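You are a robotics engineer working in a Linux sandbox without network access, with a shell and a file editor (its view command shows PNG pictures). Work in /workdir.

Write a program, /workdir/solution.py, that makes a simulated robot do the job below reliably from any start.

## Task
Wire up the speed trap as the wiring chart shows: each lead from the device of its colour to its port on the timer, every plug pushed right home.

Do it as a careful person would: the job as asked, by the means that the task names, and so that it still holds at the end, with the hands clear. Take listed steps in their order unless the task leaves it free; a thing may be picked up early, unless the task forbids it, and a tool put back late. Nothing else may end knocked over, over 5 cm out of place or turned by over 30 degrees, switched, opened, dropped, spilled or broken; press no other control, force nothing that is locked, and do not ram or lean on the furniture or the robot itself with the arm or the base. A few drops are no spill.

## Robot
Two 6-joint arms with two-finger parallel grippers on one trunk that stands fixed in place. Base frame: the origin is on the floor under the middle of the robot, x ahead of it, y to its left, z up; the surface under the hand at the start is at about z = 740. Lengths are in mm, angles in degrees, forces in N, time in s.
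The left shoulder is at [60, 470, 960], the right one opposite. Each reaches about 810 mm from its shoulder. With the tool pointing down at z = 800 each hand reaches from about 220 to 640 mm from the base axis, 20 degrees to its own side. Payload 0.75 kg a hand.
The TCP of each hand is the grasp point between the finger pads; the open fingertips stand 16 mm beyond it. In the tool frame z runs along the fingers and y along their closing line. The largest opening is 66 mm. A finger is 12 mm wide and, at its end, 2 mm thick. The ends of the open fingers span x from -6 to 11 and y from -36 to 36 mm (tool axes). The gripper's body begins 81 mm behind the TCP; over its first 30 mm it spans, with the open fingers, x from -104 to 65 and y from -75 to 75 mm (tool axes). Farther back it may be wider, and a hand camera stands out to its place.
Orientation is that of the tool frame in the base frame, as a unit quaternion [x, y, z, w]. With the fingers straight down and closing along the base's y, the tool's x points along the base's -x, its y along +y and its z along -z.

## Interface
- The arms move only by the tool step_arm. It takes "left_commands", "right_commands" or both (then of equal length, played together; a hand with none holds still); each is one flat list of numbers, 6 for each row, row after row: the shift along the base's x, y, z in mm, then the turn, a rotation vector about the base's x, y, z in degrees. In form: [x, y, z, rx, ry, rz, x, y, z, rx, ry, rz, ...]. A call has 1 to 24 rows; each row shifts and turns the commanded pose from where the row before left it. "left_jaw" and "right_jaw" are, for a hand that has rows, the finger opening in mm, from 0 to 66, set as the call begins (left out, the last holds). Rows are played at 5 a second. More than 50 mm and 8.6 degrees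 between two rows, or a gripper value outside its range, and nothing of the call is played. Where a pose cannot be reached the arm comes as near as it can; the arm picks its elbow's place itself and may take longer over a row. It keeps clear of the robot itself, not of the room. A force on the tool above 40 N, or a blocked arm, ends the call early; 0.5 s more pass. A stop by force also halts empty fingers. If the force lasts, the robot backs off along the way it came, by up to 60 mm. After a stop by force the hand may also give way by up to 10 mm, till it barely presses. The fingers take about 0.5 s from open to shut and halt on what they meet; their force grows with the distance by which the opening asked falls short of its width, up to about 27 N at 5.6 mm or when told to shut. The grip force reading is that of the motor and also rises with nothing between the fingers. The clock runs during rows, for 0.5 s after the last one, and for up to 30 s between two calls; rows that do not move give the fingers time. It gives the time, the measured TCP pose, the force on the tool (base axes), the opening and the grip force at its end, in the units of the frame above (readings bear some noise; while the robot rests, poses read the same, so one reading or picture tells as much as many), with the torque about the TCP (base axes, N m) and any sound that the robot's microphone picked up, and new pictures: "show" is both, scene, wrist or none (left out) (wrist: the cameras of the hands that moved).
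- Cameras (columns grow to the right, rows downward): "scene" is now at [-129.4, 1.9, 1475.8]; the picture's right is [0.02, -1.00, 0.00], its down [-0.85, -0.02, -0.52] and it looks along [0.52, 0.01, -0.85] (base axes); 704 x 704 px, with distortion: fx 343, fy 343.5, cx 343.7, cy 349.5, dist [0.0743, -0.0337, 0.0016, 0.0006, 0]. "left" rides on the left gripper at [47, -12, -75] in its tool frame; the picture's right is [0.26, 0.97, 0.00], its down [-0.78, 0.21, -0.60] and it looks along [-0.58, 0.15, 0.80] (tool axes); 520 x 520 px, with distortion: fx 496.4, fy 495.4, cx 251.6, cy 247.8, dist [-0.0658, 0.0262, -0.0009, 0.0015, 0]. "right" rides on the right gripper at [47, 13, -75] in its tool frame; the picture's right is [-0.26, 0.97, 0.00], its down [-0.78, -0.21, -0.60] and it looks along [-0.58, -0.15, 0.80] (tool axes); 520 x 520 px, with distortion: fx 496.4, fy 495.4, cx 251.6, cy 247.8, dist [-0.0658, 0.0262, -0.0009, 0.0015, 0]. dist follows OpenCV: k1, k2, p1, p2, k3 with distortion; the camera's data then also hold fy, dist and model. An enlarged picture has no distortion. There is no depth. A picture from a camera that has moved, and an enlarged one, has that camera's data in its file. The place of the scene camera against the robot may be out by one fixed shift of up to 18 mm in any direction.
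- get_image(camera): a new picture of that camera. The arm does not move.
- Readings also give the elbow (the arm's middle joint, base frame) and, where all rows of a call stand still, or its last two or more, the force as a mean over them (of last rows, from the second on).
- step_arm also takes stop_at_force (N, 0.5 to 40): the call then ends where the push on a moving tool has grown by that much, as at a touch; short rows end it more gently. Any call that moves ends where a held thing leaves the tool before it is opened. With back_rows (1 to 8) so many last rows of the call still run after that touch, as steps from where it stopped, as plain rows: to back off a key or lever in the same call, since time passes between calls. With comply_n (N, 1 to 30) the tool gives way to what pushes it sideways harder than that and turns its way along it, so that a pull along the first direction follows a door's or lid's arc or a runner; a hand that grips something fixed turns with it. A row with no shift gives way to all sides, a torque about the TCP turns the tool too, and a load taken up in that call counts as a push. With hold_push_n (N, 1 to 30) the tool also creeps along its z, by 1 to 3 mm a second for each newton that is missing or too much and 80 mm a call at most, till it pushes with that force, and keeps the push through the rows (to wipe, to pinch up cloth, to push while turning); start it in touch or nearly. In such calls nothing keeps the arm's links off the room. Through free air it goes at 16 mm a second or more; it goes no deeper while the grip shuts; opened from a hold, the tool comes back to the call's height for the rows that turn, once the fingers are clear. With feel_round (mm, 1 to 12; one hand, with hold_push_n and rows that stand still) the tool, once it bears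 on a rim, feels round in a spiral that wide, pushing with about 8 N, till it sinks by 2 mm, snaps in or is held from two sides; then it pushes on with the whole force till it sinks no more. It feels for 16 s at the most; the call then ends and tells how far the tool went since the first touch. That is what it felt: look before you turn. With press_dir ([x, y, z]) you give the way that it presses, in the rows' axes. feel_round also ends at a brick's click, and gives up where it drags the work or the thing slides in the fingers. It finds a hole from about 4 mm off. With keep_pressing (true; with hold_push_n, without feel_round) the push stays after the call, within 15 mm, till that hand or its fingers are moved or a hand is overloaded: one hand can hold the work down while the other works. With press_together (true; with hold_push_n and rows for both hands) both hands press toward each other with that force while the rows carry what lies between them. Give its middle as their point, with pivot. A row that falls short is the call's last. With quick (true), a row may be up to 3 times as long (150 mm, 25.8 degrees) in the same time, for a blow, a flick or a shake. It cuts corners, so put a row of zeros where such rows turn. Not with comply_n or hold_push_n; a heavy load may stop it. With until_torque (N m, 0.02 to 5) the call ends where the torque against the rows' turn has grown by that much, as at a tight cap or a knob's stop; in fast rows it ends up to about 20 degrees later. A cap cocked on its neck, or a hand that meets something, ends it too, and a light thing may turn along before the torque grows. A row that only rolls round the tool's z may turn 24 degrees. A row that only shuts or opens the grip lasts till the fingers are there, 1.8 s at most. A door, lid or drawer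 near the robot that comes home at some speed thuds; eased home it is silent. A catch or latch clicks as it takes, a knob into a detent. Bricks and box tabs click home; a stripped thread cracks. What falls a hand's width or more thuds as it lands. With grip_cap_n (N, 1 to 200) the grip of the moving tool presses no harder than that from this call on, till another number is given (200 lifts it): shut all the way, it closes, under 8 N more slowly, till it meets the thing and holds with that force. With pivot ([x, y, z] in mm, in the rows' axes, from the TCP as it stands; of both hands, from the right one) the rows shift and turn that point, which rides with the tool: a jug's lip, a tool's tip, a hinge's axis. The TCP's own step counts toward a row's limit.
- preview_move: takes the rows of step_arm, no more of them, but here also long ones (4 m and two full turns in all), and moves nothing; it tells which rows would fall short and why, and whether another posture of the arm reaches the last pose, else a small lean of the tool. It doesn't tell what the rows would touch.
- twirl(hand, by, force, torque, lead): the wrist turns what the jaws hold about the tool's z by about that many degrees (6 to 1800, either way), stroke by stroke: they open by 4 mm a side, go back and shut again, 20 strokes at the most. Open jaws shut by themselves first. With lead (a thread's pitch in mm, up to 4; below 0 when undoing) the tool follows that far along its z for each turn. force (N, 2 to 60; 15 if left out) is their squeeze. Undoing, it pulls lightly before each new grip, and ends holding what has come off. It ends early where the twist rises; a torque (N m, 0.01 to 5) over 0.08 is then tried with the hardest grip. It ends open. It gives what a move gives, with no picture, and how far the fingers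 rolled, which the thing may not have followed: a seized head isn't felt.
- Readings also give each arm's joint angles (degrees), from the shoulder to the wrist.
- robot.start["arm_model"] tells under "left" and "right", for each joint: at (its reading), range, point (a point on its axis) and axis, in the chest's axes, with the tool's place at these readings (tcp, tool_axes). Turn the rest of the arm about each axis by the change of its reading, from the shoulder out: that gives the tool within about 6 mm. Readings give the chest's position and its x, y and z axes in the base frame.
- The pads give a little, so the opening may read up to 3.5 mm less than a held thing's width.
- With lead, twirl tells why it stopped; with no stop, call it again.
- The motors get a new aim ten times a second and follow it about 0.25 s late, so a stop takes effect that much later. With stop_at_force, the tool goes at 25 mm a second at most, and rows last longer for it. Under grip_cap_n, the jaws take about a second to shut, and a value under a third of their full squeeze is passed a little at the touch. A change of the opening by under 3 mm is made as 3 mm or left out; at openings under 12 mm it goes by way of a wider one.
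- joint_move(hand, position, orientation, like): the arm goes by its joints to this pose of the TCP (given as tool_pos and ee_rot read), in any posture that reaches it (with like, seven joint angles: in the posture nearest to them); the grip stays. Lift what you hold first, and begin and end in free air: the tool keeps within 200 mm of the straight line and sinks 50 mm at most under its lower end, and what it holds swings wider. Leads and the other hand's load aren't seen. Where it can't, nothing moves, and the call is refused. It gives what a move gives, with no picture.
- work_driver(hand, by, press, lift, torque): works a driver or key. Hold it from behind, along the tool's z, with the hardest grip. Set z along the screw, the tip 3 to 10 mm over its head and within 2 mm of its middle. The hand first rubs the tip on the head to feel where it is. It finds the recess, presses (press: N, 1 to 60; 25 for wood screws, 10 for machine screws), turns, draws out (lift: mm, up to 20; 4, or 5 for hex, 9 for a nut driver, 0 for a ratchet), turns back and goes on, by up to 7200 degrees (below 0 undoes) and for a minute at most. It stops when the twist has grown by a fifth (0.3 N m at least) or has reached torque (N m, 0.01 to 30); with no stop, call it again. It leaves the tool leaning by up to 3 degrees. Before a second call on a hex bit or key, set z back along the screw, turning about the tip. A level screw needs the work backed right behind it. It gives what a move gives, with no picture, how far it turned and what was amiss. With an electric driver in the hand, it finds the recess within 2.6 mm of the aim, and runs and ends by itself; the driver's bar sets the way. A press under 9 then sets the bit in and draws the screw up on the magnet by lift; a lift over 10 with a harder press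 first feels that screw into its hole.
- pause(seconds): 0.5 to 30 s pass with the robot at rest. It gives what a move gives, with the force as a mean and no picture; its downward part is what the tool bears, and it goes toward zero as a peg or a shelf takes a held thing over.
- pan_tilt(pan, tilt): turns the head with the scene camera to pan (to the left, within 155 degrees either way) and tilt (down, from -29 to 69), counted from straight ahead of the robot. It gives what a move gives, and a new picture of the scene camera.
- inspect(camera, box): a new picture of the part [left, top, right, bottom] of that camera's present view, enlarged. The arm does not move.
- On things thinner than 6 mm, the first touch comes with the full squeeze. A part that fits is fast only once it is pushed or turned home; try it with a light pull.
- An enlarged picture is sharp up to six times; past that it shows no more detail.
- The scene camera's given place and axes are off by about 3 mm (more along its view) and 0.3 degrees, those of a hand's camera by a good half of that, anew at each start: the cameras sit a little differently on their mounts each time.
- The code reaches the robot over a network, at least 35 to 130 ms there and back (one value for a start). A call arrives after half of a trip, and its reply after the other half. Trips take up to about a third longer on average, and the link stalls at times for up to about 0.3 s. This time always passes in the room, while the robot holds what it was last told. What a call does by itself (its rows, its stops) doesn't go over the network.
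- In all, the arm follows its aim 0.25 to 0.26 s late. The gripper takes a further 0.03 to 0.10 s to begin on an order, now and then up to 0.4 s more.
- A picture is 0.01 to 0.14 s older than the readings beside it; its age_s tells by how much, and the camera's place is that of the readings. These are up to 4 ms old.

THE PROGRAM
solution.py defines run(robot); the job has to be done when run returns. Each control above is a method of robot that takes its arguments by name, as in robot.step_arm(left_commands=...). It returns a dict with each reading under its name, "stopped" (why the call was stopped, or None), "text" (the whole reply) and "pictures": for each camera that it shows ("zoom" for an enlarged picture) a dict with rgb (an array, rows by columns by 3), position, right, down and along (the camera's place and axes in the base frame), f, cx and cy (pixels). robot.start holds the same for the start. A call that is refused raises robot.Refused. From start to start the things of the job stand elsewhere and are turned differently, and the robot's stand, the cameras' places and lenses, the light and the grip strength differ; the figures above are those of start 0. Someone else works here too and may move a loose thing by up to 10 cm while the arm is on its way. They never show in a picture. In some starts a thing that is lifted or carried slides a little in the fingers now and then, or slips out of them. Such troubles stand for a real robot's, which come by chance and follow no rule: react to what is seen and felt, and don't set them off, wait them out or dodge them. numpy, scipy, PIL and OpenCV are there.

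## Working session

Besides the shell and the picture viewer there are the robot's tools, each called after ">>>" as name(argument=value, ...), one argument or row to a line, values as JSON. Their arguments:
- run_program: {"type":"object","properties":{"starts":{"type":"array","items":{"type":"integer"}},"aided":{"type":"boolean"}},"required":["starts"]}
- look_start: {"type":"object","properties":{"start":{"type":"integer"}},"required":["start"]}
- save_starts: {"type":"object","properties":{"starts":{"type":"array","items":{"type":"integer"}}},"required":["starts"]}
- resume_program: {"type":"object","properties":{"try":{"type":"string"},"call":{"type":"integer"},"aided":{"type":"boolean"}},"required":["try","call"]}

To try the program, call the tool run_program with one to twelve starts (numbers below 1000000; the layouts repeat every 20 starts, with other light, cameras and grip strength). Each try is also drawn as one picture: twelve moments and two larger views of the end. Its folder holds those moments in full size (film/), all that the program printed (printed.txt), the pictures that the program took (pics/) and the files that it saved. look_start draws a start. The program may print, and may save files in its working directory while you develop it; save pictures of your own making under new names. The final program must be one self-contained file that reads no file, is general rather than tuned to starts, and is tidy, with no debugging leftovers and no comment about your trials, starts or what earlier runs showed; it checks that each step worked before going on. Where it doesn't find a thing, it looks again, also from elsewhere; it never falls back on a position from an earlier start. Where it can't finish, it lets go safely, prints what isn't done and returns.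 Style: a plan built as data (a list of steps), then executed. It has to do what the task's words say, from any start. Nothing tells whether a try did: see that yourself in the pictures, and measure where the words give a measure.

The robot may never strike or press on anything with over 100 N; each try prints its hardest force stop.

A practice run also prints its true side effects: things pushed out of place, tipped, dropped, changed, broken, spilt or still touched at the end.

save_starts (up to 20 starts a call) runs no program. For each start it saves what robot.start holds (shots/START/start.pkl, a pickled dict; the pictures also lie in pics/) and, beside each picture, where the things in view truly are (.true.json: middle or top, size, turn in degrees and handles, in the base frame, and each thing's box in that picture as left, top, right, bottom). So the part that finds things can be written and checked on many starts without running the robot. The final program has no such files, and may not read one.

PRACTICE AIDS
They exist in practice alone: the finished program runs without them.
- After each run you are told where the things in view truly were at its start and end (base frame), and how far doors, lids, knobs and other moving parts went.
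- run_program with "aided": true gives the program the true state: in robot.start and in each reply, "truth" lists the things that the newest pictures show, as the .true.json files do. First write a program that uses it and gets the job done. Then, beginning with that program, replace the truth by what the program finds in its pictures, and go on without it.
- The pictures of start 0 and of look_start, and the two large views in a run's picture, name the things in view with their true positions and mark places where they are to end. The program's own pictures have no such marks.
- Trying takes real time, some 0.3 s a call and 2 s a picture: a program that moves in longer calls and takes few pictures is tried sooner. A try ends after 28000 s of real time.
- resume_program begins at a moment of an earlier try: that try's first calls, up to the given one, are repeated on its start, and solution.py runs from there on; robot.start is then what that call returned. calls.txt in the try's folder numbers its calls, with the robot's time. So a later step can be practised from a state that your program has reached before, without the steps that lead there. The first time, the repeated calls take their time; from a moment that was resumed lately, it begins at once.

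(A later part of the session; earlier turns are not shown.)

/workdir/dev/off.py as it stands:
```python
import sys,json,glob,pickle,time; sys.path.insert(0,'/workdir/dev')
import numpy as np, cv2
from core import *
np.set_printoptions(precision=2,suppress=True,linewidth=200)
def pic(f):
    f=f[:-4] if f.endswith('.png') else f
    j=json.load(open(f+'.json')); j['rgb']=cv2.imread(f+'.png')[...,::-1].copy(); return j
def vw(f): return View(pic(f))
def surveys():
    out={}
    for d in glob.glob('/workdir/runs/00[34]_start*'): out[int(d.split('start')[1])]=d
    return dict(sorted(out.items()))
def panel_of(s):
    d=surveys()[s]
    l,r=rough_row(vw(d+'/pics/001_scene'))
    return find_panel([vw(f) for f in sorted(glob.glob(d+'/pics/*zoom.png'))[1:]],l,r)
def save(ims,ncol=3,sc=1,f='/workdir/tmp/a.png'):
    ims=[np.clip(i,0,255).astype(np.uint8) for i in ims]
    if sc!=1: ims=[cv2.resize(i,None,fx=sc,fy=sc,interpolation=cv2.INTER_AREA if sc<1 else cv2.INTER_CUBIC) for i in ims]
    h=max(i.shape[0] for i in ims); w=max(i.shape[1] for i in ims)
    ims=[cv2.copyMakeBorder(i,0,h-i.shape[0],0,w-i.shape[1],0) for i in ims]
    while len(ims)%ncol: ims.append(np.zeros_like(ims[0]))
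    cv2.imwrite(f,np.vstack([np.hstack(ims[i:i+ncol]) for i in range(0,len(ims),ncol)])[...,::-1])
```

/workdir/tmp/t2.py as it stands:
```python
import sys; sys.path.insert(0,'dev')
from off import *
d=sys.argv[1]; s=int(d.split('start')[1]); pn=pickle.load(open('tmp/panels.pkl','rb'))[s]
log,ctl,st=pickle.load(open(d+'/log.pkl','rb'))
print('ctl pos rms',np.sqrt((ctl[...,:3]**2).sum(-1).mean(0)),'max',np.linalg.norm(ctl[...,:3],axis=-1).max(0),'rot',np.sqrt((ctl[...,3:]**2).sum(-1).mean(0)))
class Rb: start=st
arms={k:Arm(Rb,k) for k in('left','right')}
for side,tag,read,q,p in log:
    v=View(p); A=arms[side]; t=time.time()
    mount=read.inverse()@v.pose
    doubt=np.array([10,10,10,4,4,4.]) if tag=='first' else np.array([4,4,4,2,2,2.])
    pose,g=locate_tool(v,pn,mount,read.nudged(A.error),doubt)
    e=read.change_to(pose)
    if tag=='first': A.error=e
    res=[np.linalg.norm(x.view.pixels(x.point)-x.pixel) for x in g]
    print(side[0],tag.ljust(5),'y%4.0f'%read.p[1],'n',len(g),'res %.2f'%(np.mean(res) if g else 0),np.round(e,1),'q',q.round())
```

```bash
cd /workdir; python3 tmp/t2.py runs/010_start0;  python3 tmp/t2.py runs/010_start4 | cut -c1-75
```

```text
ctl pos rms [2.22 1.69 1.87 2.22 2.01] max [4.29 3.19 2.9  4.62 4.21] rot [0.45 0.51 0.57 0.51 0.5 ]
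l first y 251 n 6 res 0.12 [17.8  2.6 -4.8  1.8  1.  -1.1] q [ 44.   8. 126. -26.  34.  64.]
l far   y 336 n 2 res 0.05 [16.8  2.2 -5.5  2.1  1.7 -1.3] q [ 27.  13. 134. -30.  17.  54.]
l yaw+  y 337 n 1 res 0.00 [17.7  3.  -4.7  1.8  1.  -0.9] q [ 32.  18. 129. -39.  28.  91.]
l yaw-  y 337 n 5 res 0.23 [13.2 -2.4 -7.6  0.8  1.9 -1.9] q [ 21.  14. 135.  10.  11. -13.]
l near  y 336 n 2 res 0.05 [15.9  1.8 -6.8  2.   1.7 -1.3] q [ 23.  22. 120. -24.  20.  44.]
l roll  y 334 n 2 res 0.12 [14.9 -5.9 -6.8  0.2  2.  -2.9] q [ 13.  20. 124.  47.  17. -26.]
l far   y 246 n 6 res 0.52 [17.3  2.6 -5.2  1.7  0.8 -1.4] q [ 41.  19. 122. -32.  26.  68.]
l yaw+  y 251 n 4 res 0.11 [17.7  3.4 -3.7  1.7  0.9 -1.4] q [ 44.  25. 117. -33.  37.  96.]
l yaw-  y 248 n 5 res 0.20 [14.3  0.4 -6.8  1.5  1.6 -1.6] q [ 35.  19. 125. -10.  16.  20.]
l near  y 248 n 2 res 0.03 [16.7  2.1 -6.   1.8  1.4 -1.1] q [ 35.  27. 110. -28.  28.  58.]
l roll  y 245 n 3 res 0.05 [13.2 -3.6 -7.5  0.5  1.9 -2.3] q [ 27.  24. 117.  28.  15.   4.]
l far   y 160 n 4 res 0.11 [17.9  2.1 -3.9  1.8  1.  -1. ] q [ 50.  27. 107. -30.  36.  73.]
l yaw+  y 158 n 6 res 0.15 [17.1  2.9 -4.   1.6  0.6 -1.3] q [ 52.  33. 100. -27.  46.  96.]
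l yaw-  y 159 n 5 res 0.17 [14.5  0.6 -5.9  1.8  1.  -1.1] q [ 46.  27. 112. -16.  24.  35.]
l near  y 159 n 4 res 1.35 [16.5  1.3 -4.5  1.8  2.1 -0.4] q [ 44.  35.  95. -24.  37.  62.]
l roll  y 158 n 4 res 0.18 [14.  -1.2 -7.6  1.4  1.5 -1.6] q [ 38.  30. 106.   5.  18.  37.]
l far   y  65 n 6 res 0.11 [17.6  2.7 -3.4  1.7  0.9 -1.1] q [ 58.  38.  86. -24.  47.  73.]
l yaw+  y  69 n 8 res 0.19 [16.4  3.1 -3.4  1.5  0.4 -1.2] q [ 58.  44.  78. -24.  58.  96.]
l yaw-  y  69 n 8 res 0.41 [15.5  1.3 -5.4  1.7  0.8 -1.2] q [ 54.  36.  93. -17.  34.  42.]
l near  y  68 n 5 res 0.11 [16.3  2.3 -4.5  1.7  1.2 -1. ] q [ 51.  45.  74. -20.  49.  63.]
l roll  y  68 n 5 res 0.12 [14.8  0.5 -6.6  1.7  1.4 -1.4] q [47. 39. 88. -7. 27. 56.]
l obs   y 335 n 2 res 0.04 [16.3  1.2 -6.9  1.8  1.8 -1.5] q [ 23.  10. 121. -14.  32.  33.]
l obs   y 335 n 0 res 0.00 [17.8  2.6 -4.8  1.8  1.  -1.1] q [   4.   17.  122.   55.   41. -109.]
l obs   y 242 n 5 res 0.17 [16.5  2.1 -6.5  1.8  1.1 -1.2] q [ 36.  16. 112. -19.  36.  50.]
l obs   y 249 n 0 res 0.00 [17.8  2.6 -4.8  1.8  1.  -1.1] q [ 18.  20. 118.  57.  34. -99.]
r first y-114 n 4 res 0.14 [12.9 -0.2 -1.   0.7 -0.5 -0. ] q [ 57.  24. 101. -23.  46.  72.]
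r far   y-200 n 2 res 0.04 [12.3  0.8 -1.5  0.4  0.   0.4] q [ 46.  24. 114. -29.  31.  70.]
r yaw+  y-198 n 4 res 0.24 [11.7  2.8 -2.5  0.   0.4 -0.5] q [ 42.  23. 118. -14.  21.  30.]
r yaw-  y-198 n 2 res 0.07 [12.2  0.7 -0.6  0.6 -0.3  0.4] q [ 49.  28. 108. -33.  42.  99.]
r near  y-197 n 2 res 0.05 [12.   1.5 -2.5  0.3  0.   0.3] q [ 40.  31. 102. -23.  32.  58.]
r roll  y-197 n 2 res 0.08 [10.5  1.7 -3.8  0.1  0.6  0.4] q [ 33.  27. 111.  13.  16.  25.]
r far   y-113 n 4 res 0.13 [11.8  0.6 -1.2  0.6 -0.4  0.1] q [ 54.  32.  97. -27.  41.  73.]
r yaw+  y-111 n 6 res 0.83 [11.5  2.1 -3.5  0.3 -0.5 -0.4] q [ 51.  32. 102. -17.  29.  40.]
r yaw-  y-113 n 3 res 0.12 [11.3  0.7 -0.5  0.6 -0.8  0.2] q [ 56.  38.  90. -27.  52.  98.]
r near  y-112 n 2 res 0.03 [12.4  0.9 -2.   0.3 -0.2  0.2] q [ 48.  40.  85. -21.  43.  62.]
r roll  y-112 n 2 res 0.05 [10.8  1.3 -3.5  0.2  0.3  0.3] q [43. 34. 97. -2. 22. 48.]
r far   y -41 n 6 res 0.19 [12.6  1.3 -0.8  0.5 -0.3 -0.5] q [ 59.  41.  80. -23.  50.  72.]
r yaw+  y -44 n 7 res 0.15 [11.8  2.5 -1.7  0.1  0.1 -0.8] q [ 56.  40.  86. -16.  38.  43.]
r yaw-  y -41 n 5 res 0.25 [12.1  1.3 -1.3  0.4 -1.2 -0.6] q [ 60.  47.  70. -24.  63.  96.]
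r near  y -43 n 2 res 0.02 [12.4  0.7 -1.9  0.5 -0.2  0.2] q [ 52.  50.  66. -19.  53.  62.]
r roll  y -40 n 3 res 0.09 [11.7  1.6 -3.4  0.2  0.5 -0.3] q [49. 42. 82. -7. 30. 57.]
r obs   y-196 n 3 res 0.06 [13.8  1.1 -2.8  0.2 -0.2 -0.6] q [ 41.  21. 102. -19.  42.  53.]
r obs   y-198 n 9 res 0.12 [ 8.8  1.5 -5.1 -0.7  0.6 -0.1] q [ 26.  22. 113.  53.  32. -88.]
r obs   y-104 n 2 res 0.06 [12.8 -0.  -2.1  0.3 -0.5  0. ] q [ 50.  31.  87. -18.  49.  58.]
r obs   y-112 n 13 res 0.15 [ 9.6  2.5 -5.  -0.5  0.5 -0.2] q [ 36.  28. 102.  46.  28. -71.]
ctl pos rms [3.11 2.23 2.82 2.52 2.45] max [5.99 4.18 7.7  5.16 4.58] rot [
l first y 286 n 5 res 0.11 [  3.8 -20.3   1.5   2.7  -1.2  -3.3] q [ 40.   
l far   y 372 n 4 res 0.14 [  1.3 -21.7   0.6   2.6   0.1  -3.6] q [ 21.  1
l yaw+  y 372 n 2 res 0.06 [  3.2 -21.9   1.1   2.6  -0.7  -4.2] q [ 27.  1
l yaw-  y 372 n 6 res 0.28 [ -2.4 -21.7  -2.1   1.9   0.2  -4.2] q [ 15.  1
l near  y 370 n 3 res 0.14 [  0.9 -21.8  -0.3   2.7   0.1  -3.6] q [ 18.  2
l roll  y 368 n 4 res 0.16 [ -4.2 -24.5  -3.    2.3   0.5  -3.7] q [  7.  1
l far   y 285 n 4 res 0.10 [  2.1 -21.4   1.1   2.4  -0.6  -3.7] q [ 37.  1
l yaw+  y 283 n 4 res 0.08 [  3.3 -21.5   1.9   2.3  -1.3  -4. ] q [ 40.  2
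l yaw-  y 284 n 5 res 0.20 [ -1.8 -20.5  -1.1   2.3  -0.3  -3.7] q [ 31.  1
l near  y 284 n 4 res 0.19 [  1.1 -21.4   0.1   2.7  -0.7  -3.6] q [ 31.  2
l roll  y 283 n 4 res 0.17 [ -4.4 -23.2  -3.2   2.3   0.2  -3.8] q [ 22.  2
l far   y 197 n 6 res 0.13 [  2.1 -20.9   2.5   2.2  -1.1  -3.5] q [ 48.  2
l yaw+  y 192 n 6 res 0.16 [  3.7 -21.8   2.    2.4  -1.8  -3.3] q [ 50.  2
l yaw-  y 194 n 8 res 0.24 [ -0.5 -19.8   0.1   2.2  -0.8  -3.2] q [ 43.  2
l near  y 194 n 2 res 0.08 [  2.  -21.    1.1   2.7  -0.6  -3.6] q [ 41.  3
l roll  y 193 n 4 res 0.12 [ -3.6 -22.   -1.9   2.5   0.3  -3.4] q [ 35.  2
l far   y 107 n 8 res 0.16 [  2.2 -20.3   3.1   2.2  -1.6  -3.1] q [ 56.  3
l yaw+  y 102 n 7 res 0.21 [  2.9 -21.    2.6   2.3  -2.4  -3.1] q [ 57.  3
l yaw-  y 102 n 7 res 0.18 [ -0.6 -19.4   1.    2.3  -1.3  -3.1] q [ 53.  3
l near  y 105 n 5 res 0.19 [  1.7 -20.3   1.7   2.6  -1.4  -2.9] q [ 49.  4
l roll  y 102 n 6 res 0.20 [ -2.8 -20.5  -1.6   2.6  -0.8  -3.3] q [44. 34.
l obs   y 371 n 2 res 0.04 [  2.3 -19.7  -0.5   3.2  -0.2  -3. ] q [ 18.   
l obs   y 369 n 0 res 0.00 [  3.8 -20.3   1.5   2.7  -1.2  -3.3] q [  -1.  
l obs   y 280 n 5 res 0.11 [  2.5 -19.2   0.2   3.   -1.1  -3.2] q [ 32.  1
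l obs   y 284 n 0 res 0.00 [  3.8 -20.3   1.5   2.7  -1.2  -3.3] q [  13.  
r first y -79 n 4 res 0.13 [ -1.5 -17.1  -2.5   2.3   2.2  -4.3] q [ 61.  2
r far   y-164 n 2 res 0.03 [ -1.5 -18.1  -1.5   2.4   1.7  -4.9] q [ 51.  2
r yaw+  y-163 n 3 res 0.02 [  0.3 -18.   -1.    2.3   1.1  -5.3] q [ 47.  2
r yaw-  y-163 n 0 res 0.00 [ -1.5 -17.1  -2.5   2.3   2.2  -4.3] q [ 53.  3
r near  y-162 n 2 res 0.04 [ -0.2 -18.8  -1.5   2.6   1.7  -4.9] q [ 44.  3
r roll  y-163 n 2 res 0.09 [  2.1 -20.3  -0.2   2.5   0.8  -5.4] q [ 38.  2
r far   y -75 n 4 res 0.12 [ -1.3 -18.7  -2.4   2.5   2.1  -4.2] q [ 58.  3
r yaw+  y -76 n 5 res 0.14 [ -0.6 -17.3  -1.3   2.4   1.7  -5. ] q [ 54.  3
r yaw-  y -78 n 2 res 0.06 [ -2.3 -17.2  -2.7   3.    2.2  -4.6] q [ 59.  4
r near  y -77 n 4 res 0.09 [ -0.4 -18.8  -2.5   2.8   1.7  -4. ] q [ 51.  4
r roll  y -76 n 3 res 0.08 [  2.8 -19.9  -0.8   2.7   1.8  -4.5] q [47. 37.
r far   y  -6 n 4 res 0.17 [ -1.1 -18.1  -2.6   2.5   2.5  -3.8] q [ 62.  4
r yaw+  y  -8 n 7 res 0.23 [  1.  -18.1  -1.2   2.4   2.3  -4.2] q [ 59.  4
r yaw-  y  -6 n 4 res 0.17 [ -3.5 -18.3  -3.9   2.6   1.9  -3.3] q [ 63.  5
r near  y  -7 n 4 res 0.21 [ -0.8 -18.5  -2.8   2.8   2.2  -3.4] q [ 55.  5
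r roll  y  -9 n 4 res 0.20 [  2.1 -19.4  -1.1   2.7   2.1  -4.2] q [ 52.  4
r obs   y-161 n 2 res 0.05 [ -0.8 -17.3  -2.4   2.7   1.6  -4.4] q [ 46.  2
r obs   y-163 n 1 res 0.02 [ -1.4 -18.7  -5.1   0.6   3.   -4.9] q [ 30.  2
r obs   y -68 n 2 res 0.04 [ -1.1 -17.3  -2.4   2.8   1.9  -4.4] q [ 53.  3
r obs   y -76 n 10 res 0.17 [  6.8 -20.5   1.4   2.2   1.1  -4.9] q [ 40.  
```

```bash
cd /workdir && ls && cat build.sh && wc -l src/*.py && cat src/a_head.py src/b_view.py
```

```text
build.sh
dev
pics
runs
shots
solution.py
src
start0
tmp
#!/bin/bash
cat /workdir/src/*.py > /workdir/dev/core.py
  100 src/a_head.py
   96 src/b_view.py
  168 src/c_panel.py
   76 src/d_locate.py
  118 src/f_arm.py
  558 total
"""Wires up the speed trap: each lead from the device of its colour to its port on the timer.

The head camera finds the ports and the plugs. One hand takes a plug; its own camera and that of
the other hand, which watches from the side, guide the pin into the port and show when it is home.
Lengths are in mm, angles in degrees, forces in N.
"""
import math
from dataclasses import dataclass, field

import cv2
import numpy as np
from scipy import ndimage
from scipy.optimize import least_squares
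from scipy.spatial.transform import Rotation

# The wiring chart: colour of the lead, its device, its port on the timer, kind of plug.
CHART = [
    ("white", "POWER", "timer DC IN", "barrel"),
    ("green", "START", "timer START", "jack"),
    ("yellow", "RESET", "timer RESET", "jack"),
    ("blue", "DISPLAY", "timer OUT", "flat"),
    ("red", "FINISH", "timer FINISH", "jack"),
]
KIND = {colour: kind for colour, _, _, kind in CHART}
HUES = {"yellow": 49, "green": 138, "blue": 217, "red": 358}

# Sizes of the kit. The timer's ports run from left to right in the order of the chart's rows.
TABLE_Z = 740.0
PORT_HEIGHT = 34.0
TIMER_PITCH = 42.0
HOLE = {"jack": (2.3, 2.3), "barrel": (3.3, 3.3), "flat": (6.55, 2.8)}
RING_WIDTH = 0.75

UP = np.array([0.0, 0.0, 1.0])


class Setback(Exception):
    """A step did not work out."""


# ---------------------------------------------------------------- geometry

def turn(vector):
    return Rotation.from_rotvec(np.radians(vector)).as_matrix()


def turn_of(matrix):
    return np.degrees(Rotation.from_matrix(matrix).as_rotvec())


def unit(vector):
    vector = np.asarray(vector, float)
    return vector / np.linalg.norm(vector, axis=-1, keepdims=True)


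def squared_up(matrix):
    u, _, vt = np.linalg.svd(np.asarray(matrix, float))
    return u @ vt


def heading(vector):
    return math.degrees(math.atan2(vector[1], vector[0]))


def wrapped(angle):
    return (angle + 180.0) % 360.0 - 180.0


@dataclass
class Pose:
    p: np.ndarray
    R: np.ndarray

    def __matmul__(self, other):
        return Pose(self.p + self.R @ other.p, self.R @ other.R)

    def inverse(self):
        return Pose(-self.R.T @ self.p, self.R.T)

    def place(self, points):
        return np.asarray(points, float) @ self.R.T + self.p

    def local(self, points):
        return (np.asarray(points, float) - self.p) @ self.R

    def shifted(self, shift):
        return Pose(self.p + shift, self.R)

    def nudged(self, change):
        """Shifted by change[:3] and turned about its own origin by change[3:], in the outer axes."""
        return Pose(self.p + change[:3], turn(change[3:]) @ self.R)

    def change_to(self, other):
        return np.r_[other.p - self.p, turn_of(other.R @ self.R.T)]


def level_pose(point, yaw):
    return Pose(np.array(point, float), turn([0, 0, yaw]))


# ---------------------------------------------------------------- pictures

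class View:
    """A picture with its lens and the pose of its camera."""

    def __init__(self, picture):
        self.rgb = picture["rgb"].astype(np.float32)
        axes = np.array([picture["right"], picture["down"], picture["along"]], float).T
        self.pose = Pose(np.array(picture["position"], float), squared_up(axes))
        self.focal = np.array([picture["f"], picture.get("fy", picture["f"])], float)
        self.centre = np.array([picture["cx"], picture["cy"]], float)
        self.dist = np.array(picture.get("dist", np.zeros(5)), float)
        self.size = np.array(self.rgb.shape[1::-1])

    def pixels(self, points, pose=None):
        local = (pose or self.pose).local(points)
        depth = np.maximum(local[..., 2], 1.0)
        x, y = np.clip(local[..., 0] / depth, -1.5, 1.5), np.clip(local[..., 1] / depth, -1.5, 1.5)
        k1, k2, p1, p2, k3 = self.dist
        r2 = x * x + y * y
        gain = 1 + r2 * (k1 + r2 * (k2 + r2 * k3))
        bent = np.stack([x * gain + 2 * p1 * x * y + p2 * (r2 + 2 * x * x),
                         y * gain + 2 * p2 * x * y + p1 * (r2 + 2 * y * y)], -1)
        return bent * self.focal + self.centre

    def rays(self, pixels):
        lens = np.array([[self.focal[0], 0, self.centre[0]], [0, self.focal[1], self.centre[1]], [0, 0, 1]])
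        flat = cv2.undistortPoints(np.asarray(pixels, float).reshape(-1, 1, 2), lens, self.dist).reshape(-1, 2)
        return (np.c_[flat, np.ones(len(flat))] @ self.pose.R.T).reshape(np.shape(pixels)[:-1] + (3,))

    def at_height(self, pixels, z):
        rays = self.rays(pixels)
        return self.pose.p + rays * ((z - self.pose.p[2]) / rays[..., 2:])

    def shows(self, pixels, margin=2):
        return np.all((pixels >= margin) & (pixels <= self.size - 1 - margin), axis=-1)

    def pixels_per_mm(self, point):
        return self.focal[0] / max(self.pose.local(point)[2], 1.0)

    def colours(self, points):
        """The colours seen at a grid of points, and where the grid lies in the picture."""
        pixels = self.pixels(points)
        return sampled(self.rgb, pixels), self.shows(pixels)


def sampled(image, pixels):
    pixels = pixels.astype(np.float32)
    return cv2.remap(image, pixels[..., 0], pixels[..., 1], cv2.INTER_LINEAR, borderMode=cv2.BORDER_REPLICATE)


def blurred(image, sigma):
    return cv2.GaussianBlur(image, (0, 0), sigma)


def grid(origin, across, down, width, height):
    return origin + np.arange(width)[None, :, None] * across + np.arange(height)[:, None, None] * down


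def mosaic(views, points):
    """The grid of points as seen by whichever view shows each best."""
    image = np.zeros(points.shape, np.float32)
    best = np.zeros(points.shape[:2])
    for view in views:
        pixels = view.pixels(points)
        inset = np.minimum(pixels, view.size - 1 - pixels).min(-1)
        better = inset > best
        image[better] = sampled(view.rgb, pixels)[better]
        best[better] = inset[better]
    return image, best > 1


def colour_mask(rgb, colour):
    hue, saturation, value = cv2.split(cv2.cvtColor(np.asarray(rgb, np.float32) / 255, cv2.COLOR_RGB2HSV))
    if colour == "white":
        return (saturation < 0.33) & (value > 0.38)
    least = 0.52 if colour == "blue" else 0.38
    return (np.abs(wrapped(hue - HUES[colour])) < 26) & (saturation > least) & (value > 0.12)


def peak(score):
    """The place (column, row) of the highest score, to a fraction of a pixel, and that score."""
    row, column = np.unravel_index(np.argmax(score), score.shape)
    padded = np.pad(score, 1, mode="reflect")[row:row + 3, column:column + 3]

    def fraction(a, b, c):
        return 0.5 * (c - a) / max(2 * b - a - c, 1e-9)

    return np.array([column + fraction(*padded[1]), row + fraction(*padded[:, 1])]), float(score[row, column])


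def peaks(score, least, spacing):
    tops = (score == ndimage.maximum_filter(score, spacing)) & (score > least)
    return sorted(((float(score[r, c]), c, r) for r, c in zip(*np.nonzero(tops))), reverse=True)
```

```bash
cd /workdir && cat src/c_panel.py src/d_locate.py
```

```text
# ---------------------------------------------------------------- the ports

def hole_distance(kind, u, v):
    """How far points lie outside the rim of a port's hole."""
    half_width, half_height = HOLE[kind]
    if kind == "flat":
        return np.maximum(np.abs(u) - half_width, np.abs(v) - half_height)
    return np.hypot(u, v) - half_width


def port_scores(image, kind, scale, quiet):
    """How well each place of a flattened picture shows a dark hole of this kind in a plain face."""
    grey = np.log(blurred(image.mean(-1), 0.22 * scale) + 20)
    down, across = np.gradient(grey * scale)
    strength = np.hypot(across, down) + 0.12
    reach = math.ceil((HOLE[kind][0] + 5) * scale)
    v, u = np.mgrid[-reach:reach + 1, -reach:reach + 1] / scale
    outside = hole_distance(kind, u, v)
    outward_v, outward_u = np.gradient(outside * scale)
    rim = np.exp(-0.5 * (outside / 0.2) ** 2)
    plain = ((outside > 1.8) & (outside < 4.5)) | (outside < -1.1)
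    score = cv2.filter2D(across / strength, -1, rim * outward_u / rim.sum())
    score += cv2.filter2D(down / strength, -1, rim * outward_v / rim.sum())
    return score - quiet * cv2.filter2D(1 - 0.12 / strength, -1, plain / plain.sum())


def face_patch(view, frame, half_width, half_height, scale):
    """The part of the devices' front plane round the frame's origin, flattened."""
    nu, nv = round(half_width * scale), round(half_height * scale)
    across, down = -frame.R[:, 1] / scale, -frame.R[:, 2] / scale
    points = grid(frame.p - nu * across - nv * down, across, down, 2 * nu + 1, 2 * nv + 1)
    return (*view.colours(points), points)


def locate_port(view, frame, kind, reach, quiet=0.4):
    """Where the view shows a port within reach of the frame's origin, and how well."""
    scale, rim = 8, HOLE[kind][0] + 5
    image, shown, points = face_patch(view, frame, reach + rim, reach + rim, scale)
    cut = round(rim * scale)
    inner = slice(cut, -cut)
    score = np.where(shown, port_scores(image, kind, scale, quiet), -1)[inner, inner]
    (column, row), quality = peak(score)
    return points[cut, cut] - (column * frame.R[:, 1] + row * frame.R[:, 2]) / scale, quality


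@dataclass
class Port:
    name: str
    colour: str
    frame: Pose
    label: np.ndarray = field(default=None, repr=False)

    @property
    def kind(self):
        return KIND[self.colour]


LABEL_RISE, LABEL_HALF, LABEL_SCALE = 21.0, (18.0, 10.0), 3


class Panel:
    """The fronts of the devices. Its x runs into the ports, its y to the left along the row."""

    def __init__(self, ports):
        self.ports = {port.name: port for port in ports}
        middle = self.ports[CHART[len(CHART) // 2][2]].frame
        self.frame = middle.shifted(-PORT_HEIGHT * UP)
        self.table = self.frame.p[2]
        self.inward, self.left = middle.R[:, 0], middle.R[:, 1]
        self.yaw = heading(self.inward)
        self.span = [f(self.frame.local(port.frame.p)[1] for port in ports) for f in (min, max)]


def rough_row(view):
    """The two ends of the row of devices, from the coloured boxes in a wide picture."""
    points = grid(np.array([760.0, 700.0, TABLE_Z + 50]), np.array([0, -2.0, 0]), np.array([-2.0, 0, 0]), 700, 230)
    image, shown = view.colours(points)
    boxes = []
    for colour in ("yellow", "blue"):
        mask = (colour_mask(image, colour) & shown).astype(np.uint8)
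        for operation, size in ((cv2.MORPH_CLOSE, 7), (cv2.MORPH_OPEN, 15), (cv2.MORPH_CLOSE, 31)):
            mask = cv2.morphologyEx(mask, operation, np.ones((size, size)))
        labels, count = ndimage.label(mask)
        if count == 0:
            raise Setback(f"the {colour} device is not in sight")
        spots = points[labels == 1 + np.argmax(np.bincount(labels.ravel())[1:])]
        boxes.append([np.percentile(spots[:, 0], 5) + 25, spots[:, 1].mean(), TABLE_Z + PORT_HEIGHT])
    left, right = sorted(np.array(boxes), key=lambda point: -point[1])
    along = unit(left - right)
    return left + 110 * along, right - 70 * along


def port_candidates(view, frame):
    """Dark holes on the plane through the frame: (quality, kind, pixel, colour round it)."""
    scale = 4
    image, shown, points = face_patch(view, frame, 200, 70, scale)
    shown = ndimage.binary_erosion(shown, iterations=5 * scale)
    scores = np.array([port_scores(image, kind, scale, 1.0) for kind in HOLE])
    found = []
    for quality, column, row in peaks(np.where(shown, scores.max(0), 0), 0.15, 12 * scale)[:12]:
        kind = list(HOLE)[np.argmax(scores[:, row, column])]
        spot, _ = locate_port(view, Pose(points[row, column], frame.R), kind, 1.0)
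        below, _, _ = face_patch(view, Pose(spot - 9 * UP, frame.R), 8, 3, 1)
        found.append((quality, kind, view.pixels(spot), np.median(below, axis=(0, 1))))
    return found


def face_colour(rgb):
    return next((colour for colour in HUES if colour_mask([[rgb]], colour).all()), "plain")


def find_panel(views, left, right):
    """The ten ports from enlarged pictures of the row between two rough ends."""
    axes = turn([0, 0, heading(left - right) - 90])
    height = TABLE_Z + PORT_HEIGHT
    found = []
    for view in views:
        middle = view.at_height(view.size / 2, height)
        origin = right + axes[:, 1] * ((middle - right) @ axes[:, 1])
        for quality, kind, pixel, rgb in port_candidates(view, Pose(origin, axes)):
            found.append(dict(quality=quality, kind=kind, spot=view.at_height(pixel, height), rgb=rgb,
                              face=face_colour(rgb)))
    holes = []
    for hole in sorted(found, key=lambda hole: -hole["quality"]):
        if all(np.linalg.norm(hole["spot"] - other["spot"]) > 8 for other in holes):
            holes.append(hole)

    def in_line(a, b):
        normal = np.cross(unit(a["spot"] - b["spot"]), UP)
        return [hole for hole in holes if abs((hole["spot"] - a["spot"]) @ normal) < 2]

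    lines = [in_line(a, b) for i, a in enumerate(holes) for b in holes[:i]]
    row = max(lines, key=lambda line: sum(hole["quality"] for hole in line), default=[])
    row.sort(key=lambda hole: -hole["spot"] @ axes[:, 1])
    plain = [hole for hole in row if hole["face"] == "plain"]
    timer = None
    for first in range(len(plain) - len(CHART) + 1):
        run = plain[first:first + len(CHART)]
        gaps = np.linalg.norm(np.diff([hole["spot"] for hole in run], axis=0), axis=1)
        if [hole["kind"] for hole in run] == [kind for *_, kind in CHART] and np.all(np.abs(gaps - TIMER_PITCH) < 3):
            timer = run
    if timer is None:
        raise Setback("the timer's ports are not in sight")

    chosen = []
    for (colour, device, timer_port, kind), hole in zip(CHART, timer):
        own = [other for other in row if other["kind"] == kind and not any(other is taken for taken in timer)
               and other["face"] == (colour if colour in HUES else "plain")]
        if not own:
            raise Setback(f"the port of {device} is not in sight")
        chosen += [(timer_port, colour, hole), (device, colour, max(own, key=lambda other: other["quality"]))]

    eye = views[0].pose.p
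    gain = TIMER_PITCH * (len(timer) - 1) / np.linalg.norm(timer[0]["spot"] - timer[-1]["spot"])
    spots = eye + gain * (np.array([hole["spot"] for *_, hole in chosen]) - eye)
    middle = spots.mean(0)
    along = np.linalg.svd(spots - middle)[2][0]
    along *= np.sign(along @ axes[:, 1])
    axes = turn([0, 0, heading(along) - 90])
    ports = []
    for (name, colour, _), spot in zip(chosen, spots):
        frame = Pose(middle + along * ((spot - middle) @ along), axes)
        points = face_patch(views[0], frame.shifted(LABEL_RISE * UP), *LABEL_HALF, LABEL_SCALE)[2]
        best = min(views, key=lambda view: np.abs(view.pixels(frame.p) - view.size / 2).max())
        ports.append(Port(name, colour, frame, best.colours(points)[0].mean(-1)))
    return Panel(ports)


# ---------------------------------------------------------------- where a hand camera truly is

def fine_detail(grey, scale):
    grey = blurred(grey, 0.3 * scale)
    return grey - blurred(grey, 3.0 * scale)


def locate_label(view, port, reach):
    """Where the view shows the lettering above a port, and how well it matches."""
    scale = LABEL_SCALE
    frame = port.frame.shifted(LABEL_RISE * UP)
    image, shown, points = face_patch(view, frame, LABEL_HALF[0] + reach, LABEL_HALF[1] + reach, scale)
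    pattern = fine_detail(port.label, scale)
    score = cv2.matchTemplate(fine_detail(image.mean(-1), scale), pattern, cv2.TM_CCOEFF_NORMED)
    dv, du = pattern.shape[0] // 2, pattern.shape[1] // 2
    whole = ndimage.minimum_filter(shown, pattern.shape)[dv:-dv, du:-du]
    (column, row), quality = peak(np.where(whole, score, -1))
    return points[dv, du] - (column * frame.R[:, 1] + row * frame.R[:, 2]) / scale, quality


@dataclass
class Sighting:
    """A known point of the devices, and the pixel at which a view shows it."""
    view: View
    point: np.ndarray
    pixel: np.ndarray
    spread: float


def landmarks(view, panel, reach, with_ports):
    sightings = []
    for port in panel.ports.values():
        facing = unit(port.frame.p - view.pose.p) @ panel.inward
        slack = (reach + 20) * view.pixels_per_mm(port.frame.p)
        if facing < 0.17 or view.pose.local(port.frame.p)[2] < 40 or not view.shows(view.pixels(port.frame.p), -slack):
            continue
        spread = 0.25 + 0.12 * view.pixels_per_mm(port.frame.p)
        spot, quality = locate_label(view, port, reach)
        if quality > 0.62:
            sightings.append(Sighting(view, port.frame.p + LABEL_RISE * UP, view.pixels(spot), spread))
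        if with_ports:
            spot, quality = locate_port(view, port.frame, port.kind, reach)
            if quality > 0.3:
                sightings.append(Sighting(view, port.frame.p, view.pixels(spot), spread))
    return sightings


def fit_tool_pose(sightings, mount, guess, doubt):
    """The tool pose near the guess that explains the sightings, and those which it explains."""
    def misses(change, group):
        camera = guess.nudged(change) @ mount
        return np.array([(s.view.pixels(s.point, camera) - s.pixel) / s.spread for s in group]).reshape(-1, 2)

    def solve(group):
        result = least_squares(lambda x: np.r_[misses(x, group).ravel(), x / doubt], np.zeros(6), method="lm")
        return result.x, 2 * result.cost

    group = list(sightings)
    while True:
        change, cost = solve(group)
        if not group or (np.abs(misses(change, group)).max() < 3.5 and np.abs(change / doubt).max() < 4.5):
            return guess.nudged(change), group
        group = min((group[:i] + group[i + 1:] for i in range(len(group))), key=lambda rest: solve(rest)[1])


def locate_tool(view, panel, mount, guess, doubt):
    """The true pose of a hand from its camera's view of the devices; moves the view there."""
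    wide = np.clip(2.5 * (doubt[0] + 4 * doubt[3]), 5, 45)
    pose, group = guess, []
    for reach, with_ports in ((wide, False), (min(wide, 8), True), (2.5, True)):
        view.pose = pose @ mount
        pose, group = fit_tool_pose(landmarks(view, panel, reach, with_ports), mount, guess, doubt)
    view.pose = pose @ mount
    return pose, group
```

```bash
cd /workdir && cat src/f_arm.py solution.py; cat dev/off.py
```

```text
# ---------------------------------------------------------------- the arms

class Kinematics:
    """The joint chain of one arm, from the robot's own model of it."""

    def __init__(self, model, chest):
        self.joints = [i for i, axis in enumerate(model["axis"]) if np.any(axis)]
        self.home = np.array(model["at"])[self.joints]
        self.limits = np.array(model["range"])[self.joints]
        self.points = chest.place(np.array(model["point"])[self.joints])
        self.axes = unit(np.array(model["axis"])[self.joints]) @ chest.R.T
        self.tool = chest @ Pose(np.array(model["tcp"]), squared_up(np.array(model["tool_axes"]).T))

    def forward(self, angles):
        """The tool's pose, and how it shifts and turns per degree of each joint."""
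        frame = Pose(np.zeros(3), np.eye(3))
        axes, points = [], []
        for axis, point, twist in zip(self.axes, self.points, turn(self.axes * (angles - self.home)[:, None])):
            axes.append(frame.R @ axis)
            points.append(frame.place(point))
            frame = frame @ Pose(point - twist @ point, twist)
        tool = frame @ self.tool
        return tool, np.vstack([np.radians(np.cross(axes, tool.p - np.array(points))).T, np.transpose(axes)])

    def inverse(self, pose, angles):
        """The joint angles for a pose, and whether they reach it."""
        angles = np.array(angles, float)
        for _ in range(25):
            tool, jacobian = self.forward(angles)
            error = tool.change_to(pose)
            if np.abs(error).max() < 0.002:
                return angles, bool(np.all((angles > self.limits[:, 0]) & (angles < self.limits[:, 1])))
            step = np.linalg.solve(jacobian.T @ jacobian + 1e-4 * np.eye(6), jacobian.T @ error)
            angles += step * min(1.0, 20 / np.abs(step).max())
        return angles, False


def tool_axes(yaw, tilt, roll=0.0):
    """Fingers down and leaning forward by tilt, rolled about the forward line, turned by yaw."""
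    return turn([0, 0, yaw]) @ turn([roll, 0, 0]) @ turn([0, -tilt, 0]) @ np.diag([-1.0, 1.0, -1.0])


# A joint's aim has to lead it by about so many degrees before it moves.
JOINT_PLAY = np.array([0.17, 0.68, 0.40, 0.45, 0.22, 0.42])


class Arm:
    """One arm: its readings, its commanded pose, and how its true pose differs from the read one."""

    def __init__(self, robot, side):
        self.robot, self.side = robot, side
        self.sign = 1 if side == "left" else -1
        start = robot.start
        chest = Pose(np.array(start["chest position"]), squared_up(np.array(start["chest axes"]).T))
        self.chain = Kinematics(start["arm_model"][side], chest)
        self.take(start)
        self.aim = self.read
        self.mount = self.read.inverse() @ View(start["pictures"][side]).pose
        self.sag = np.zeros(6)
        self.error = np.zeros(6)

    def take(self, reply):
        self.read = Pose(np.array(reply[f"{self.side}_tool_pos"], float),
                         Rotation.from_quat(reply[f"{self.side}_ee_rot"]).as_matrix())
        rough = np.array(reply[f"{self.side}_joint angles"])[self.chain.joints]
        self.angles = self.chain.inverse(self.read, rough)[0]
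        self.force = np.array(reply.get(f"{self.side}_mean force", reply[f"{self.side}_ft_force"]), float)
        self.width = reply[f"{self.side}_gripper_width"]

    @property
    def pose(self):
        return self.read.nudged(self.error)

    def as_read(self, pose):
        return pose.nudged(-self.error)

    def rows_to(self, aim, speed=40.0, least=1):
        change = self.aim.change_to(aim)
        count = max(least, math.ceil(np.linalg.norm(change[:3]) / speed), math.ceil(np.linalg.norm(change[3:]) / 7))
        self.aim = aim
        return [change / count] * count

    def play(self, rows, jaw=None, **options):
        if jaw is not None:
            options[f"{self.side}_jaw"] = float(jaw)
        for first in range(0, len(rows), 24):
            flat = [float(value) for row in rows[first:first + 24] for value in row]
            reply = self.robot.step_arm(**{f"{self.side}_commands": flat}, **options)
            self.take(reply)
            if "commanded pose is now the measured" in reply["text"]:
                self.aim = self.read
                break
        return reply

    def aim_for(self, angles, lead):
        return self.chain.forward(angles + self.sag + lead)[0]

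    def go(self, *poses, speed=40.0, jaw=None, rest=2, **options):
        """Moves through true poses, with each joint's aim leading it by its play."""
        rows, goal = [], self.angles
        for pose in poses:
            before, (goal, reached) = goal, self.chain.inverse(self.as_read(pose), goal)
            if not reached:
                raise Setback(f"the {self.side} hand cannot reach there")
            lead = JOINT_PLAY * np.clip((goal - before) / 0.04, -1, 1)
            aim = self.aim_for(goal, lead)
            rows += self.rows_to(aim, speed)
        led = goal + self.sag + lead
        rows += [np.zeros(6)] * rest + self.rows_to(self.aim_for(goal, 0))
        reply = self.play(rows, jaw, **options)
        if not reply["stopped"]:
            moved = self.angles - before
            lag = led - self.angles
            edge = np.where(np.abs(moved) > 0.1, lag - np.sign(moved) * JOINT_PLAY, self.sag)
            self.sag = np.clip(edge, lag - JOINT_PLAY, lag + JOINT_PLAY)
        return reply


import sys; sys.path.insert(0,'/workdir/dev')
from off import *
def run(robot):
    rng=np.random.default_rng(1)
    log=[]; ctl=[]
    s=int(__import__('os').getcwd().split('start')[-1]); pn=pickle.load(open('/workdir/tmp/panels.pkl','rb'))[s]
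    X=pn.frame.p[0]-8; Y=pn.frame.p[1]
    for side,ys in (('left',[288,200,110,20]),('right',[-246,-160,-90])):
        A=Arm(robot,side); sg=A.sign
        def shot(tag,pose):
            try: A.go(pose,jaw=60)
            except Setback as e: return
            r=robot.get_image(camera=side)
            log.append((side,tag,A.read,A.angles.copy(),r['pictures'][side]))
        shot('first',Pose(np.array([X-150,Y+ys[1],850]),tool_axes(0,20)))
        for y in ys:
            shot('far',Pose(np.array([X-120,Y+y,800]),tool_axes(0,20)))
            shot('yaw+',Pose(np.array([X-120,Y+y,790]),tool_axes(25,20)))
            shot('yaw-',Pose(np.array([X-120,Y+y,790]),tool_axes(-25,20)))
            shot('near',Pose(np.array([X-55,Y+y,790]),tool_axes(0,20)))
            shot('roll',Pose(np.array([X-55,Y+y,800]),tool_axes(0,20,-sg*18)))
        for i in range(10):
            T=Pose(np.array([X-60,Y+ys[-2],795])+rng.uniform(-3,3,3),tool_axes(rng.uniform(-1,1),20+rng.uniform(-1,1)))
            e=[]
            for k in range(4):
                A.go(T); e.append(A.pose.change_to(T))
            A.take(robot.pause(seconds=3)); e.append(A.pose.change_to(T))
            ctl.append(e)
        for y in (ys[0],ys[1]):
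            shot('obs',Pose(np.array([X-70,Y+y,860]),tool_axes(0,20)))
            shot('obs',Pose(np.array([X-70,Y+y,840]),tool_axes(-sg*70,35)))
        A.go(Pose(np.array([300,sg*400,950.]),tool_axes(0,15)))
    pickle.dump((log,np.array(ctl),robot.start),open('log.pkl','wb'))
import sys,json,glob,pickle,time; sys.path.insert(0,'/workdir/dev')
import numpy as np, cv2
from core import *
np.set_printoptions(precision=2,suppress=True,linewidth=200)
def pic(f):
    f=f[:-4] if f.endswith('.png') else f
    j=json.load(open(f+'.json')); j['rgb']=cv2.imread(f+'.png')[...,::-1].copy(); return j
def vw(f): return View(pic(f))
def surveys():
    out={}
    for d in glob.glob('/workdir/runs/00[34]_start*'): out[int(d.split('start')[1])]=d
    return dict(sorted(out.items()))
def panel_of(s):
    d=surveys()[s]
    l,r=rough_row(vw(d+'/pics/001_scene'))
    return find_panel([vw(f) for f in sorted(glob.glob(d+'/pics/*zoom.png'))[1:]],l,r)
def save(ims,ncol=3,sc=1,f='/workdir/tmp/a.png'):
    ims=[np.clip(i,0,255).astype(np.uint8) for i in ims]
    if sc!=1: ims=[cv2.resize(i,None,fx=sc,fy=sc,interpolation=cv2.INTER_AREA if sc<1 else cv2.INTER_CUBIC) for i in ims]
    h=max(i.shape[0] for i in ims); w=max(i.shape[1] for i in ims)
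    ims=[cv2.copyMakeBorder(i,0,h-i.shape[0],0,w-i.shape[1],0) for i in ims]
    while len(ims)%ncol: ims.append(np.zeros_like(ims[0]))
    cv2.imwrite(f,np.vstack([np.hstack(ims[i:i+ncol]) for i in range(0,len(ims),ncol)])[...,::-1])
```

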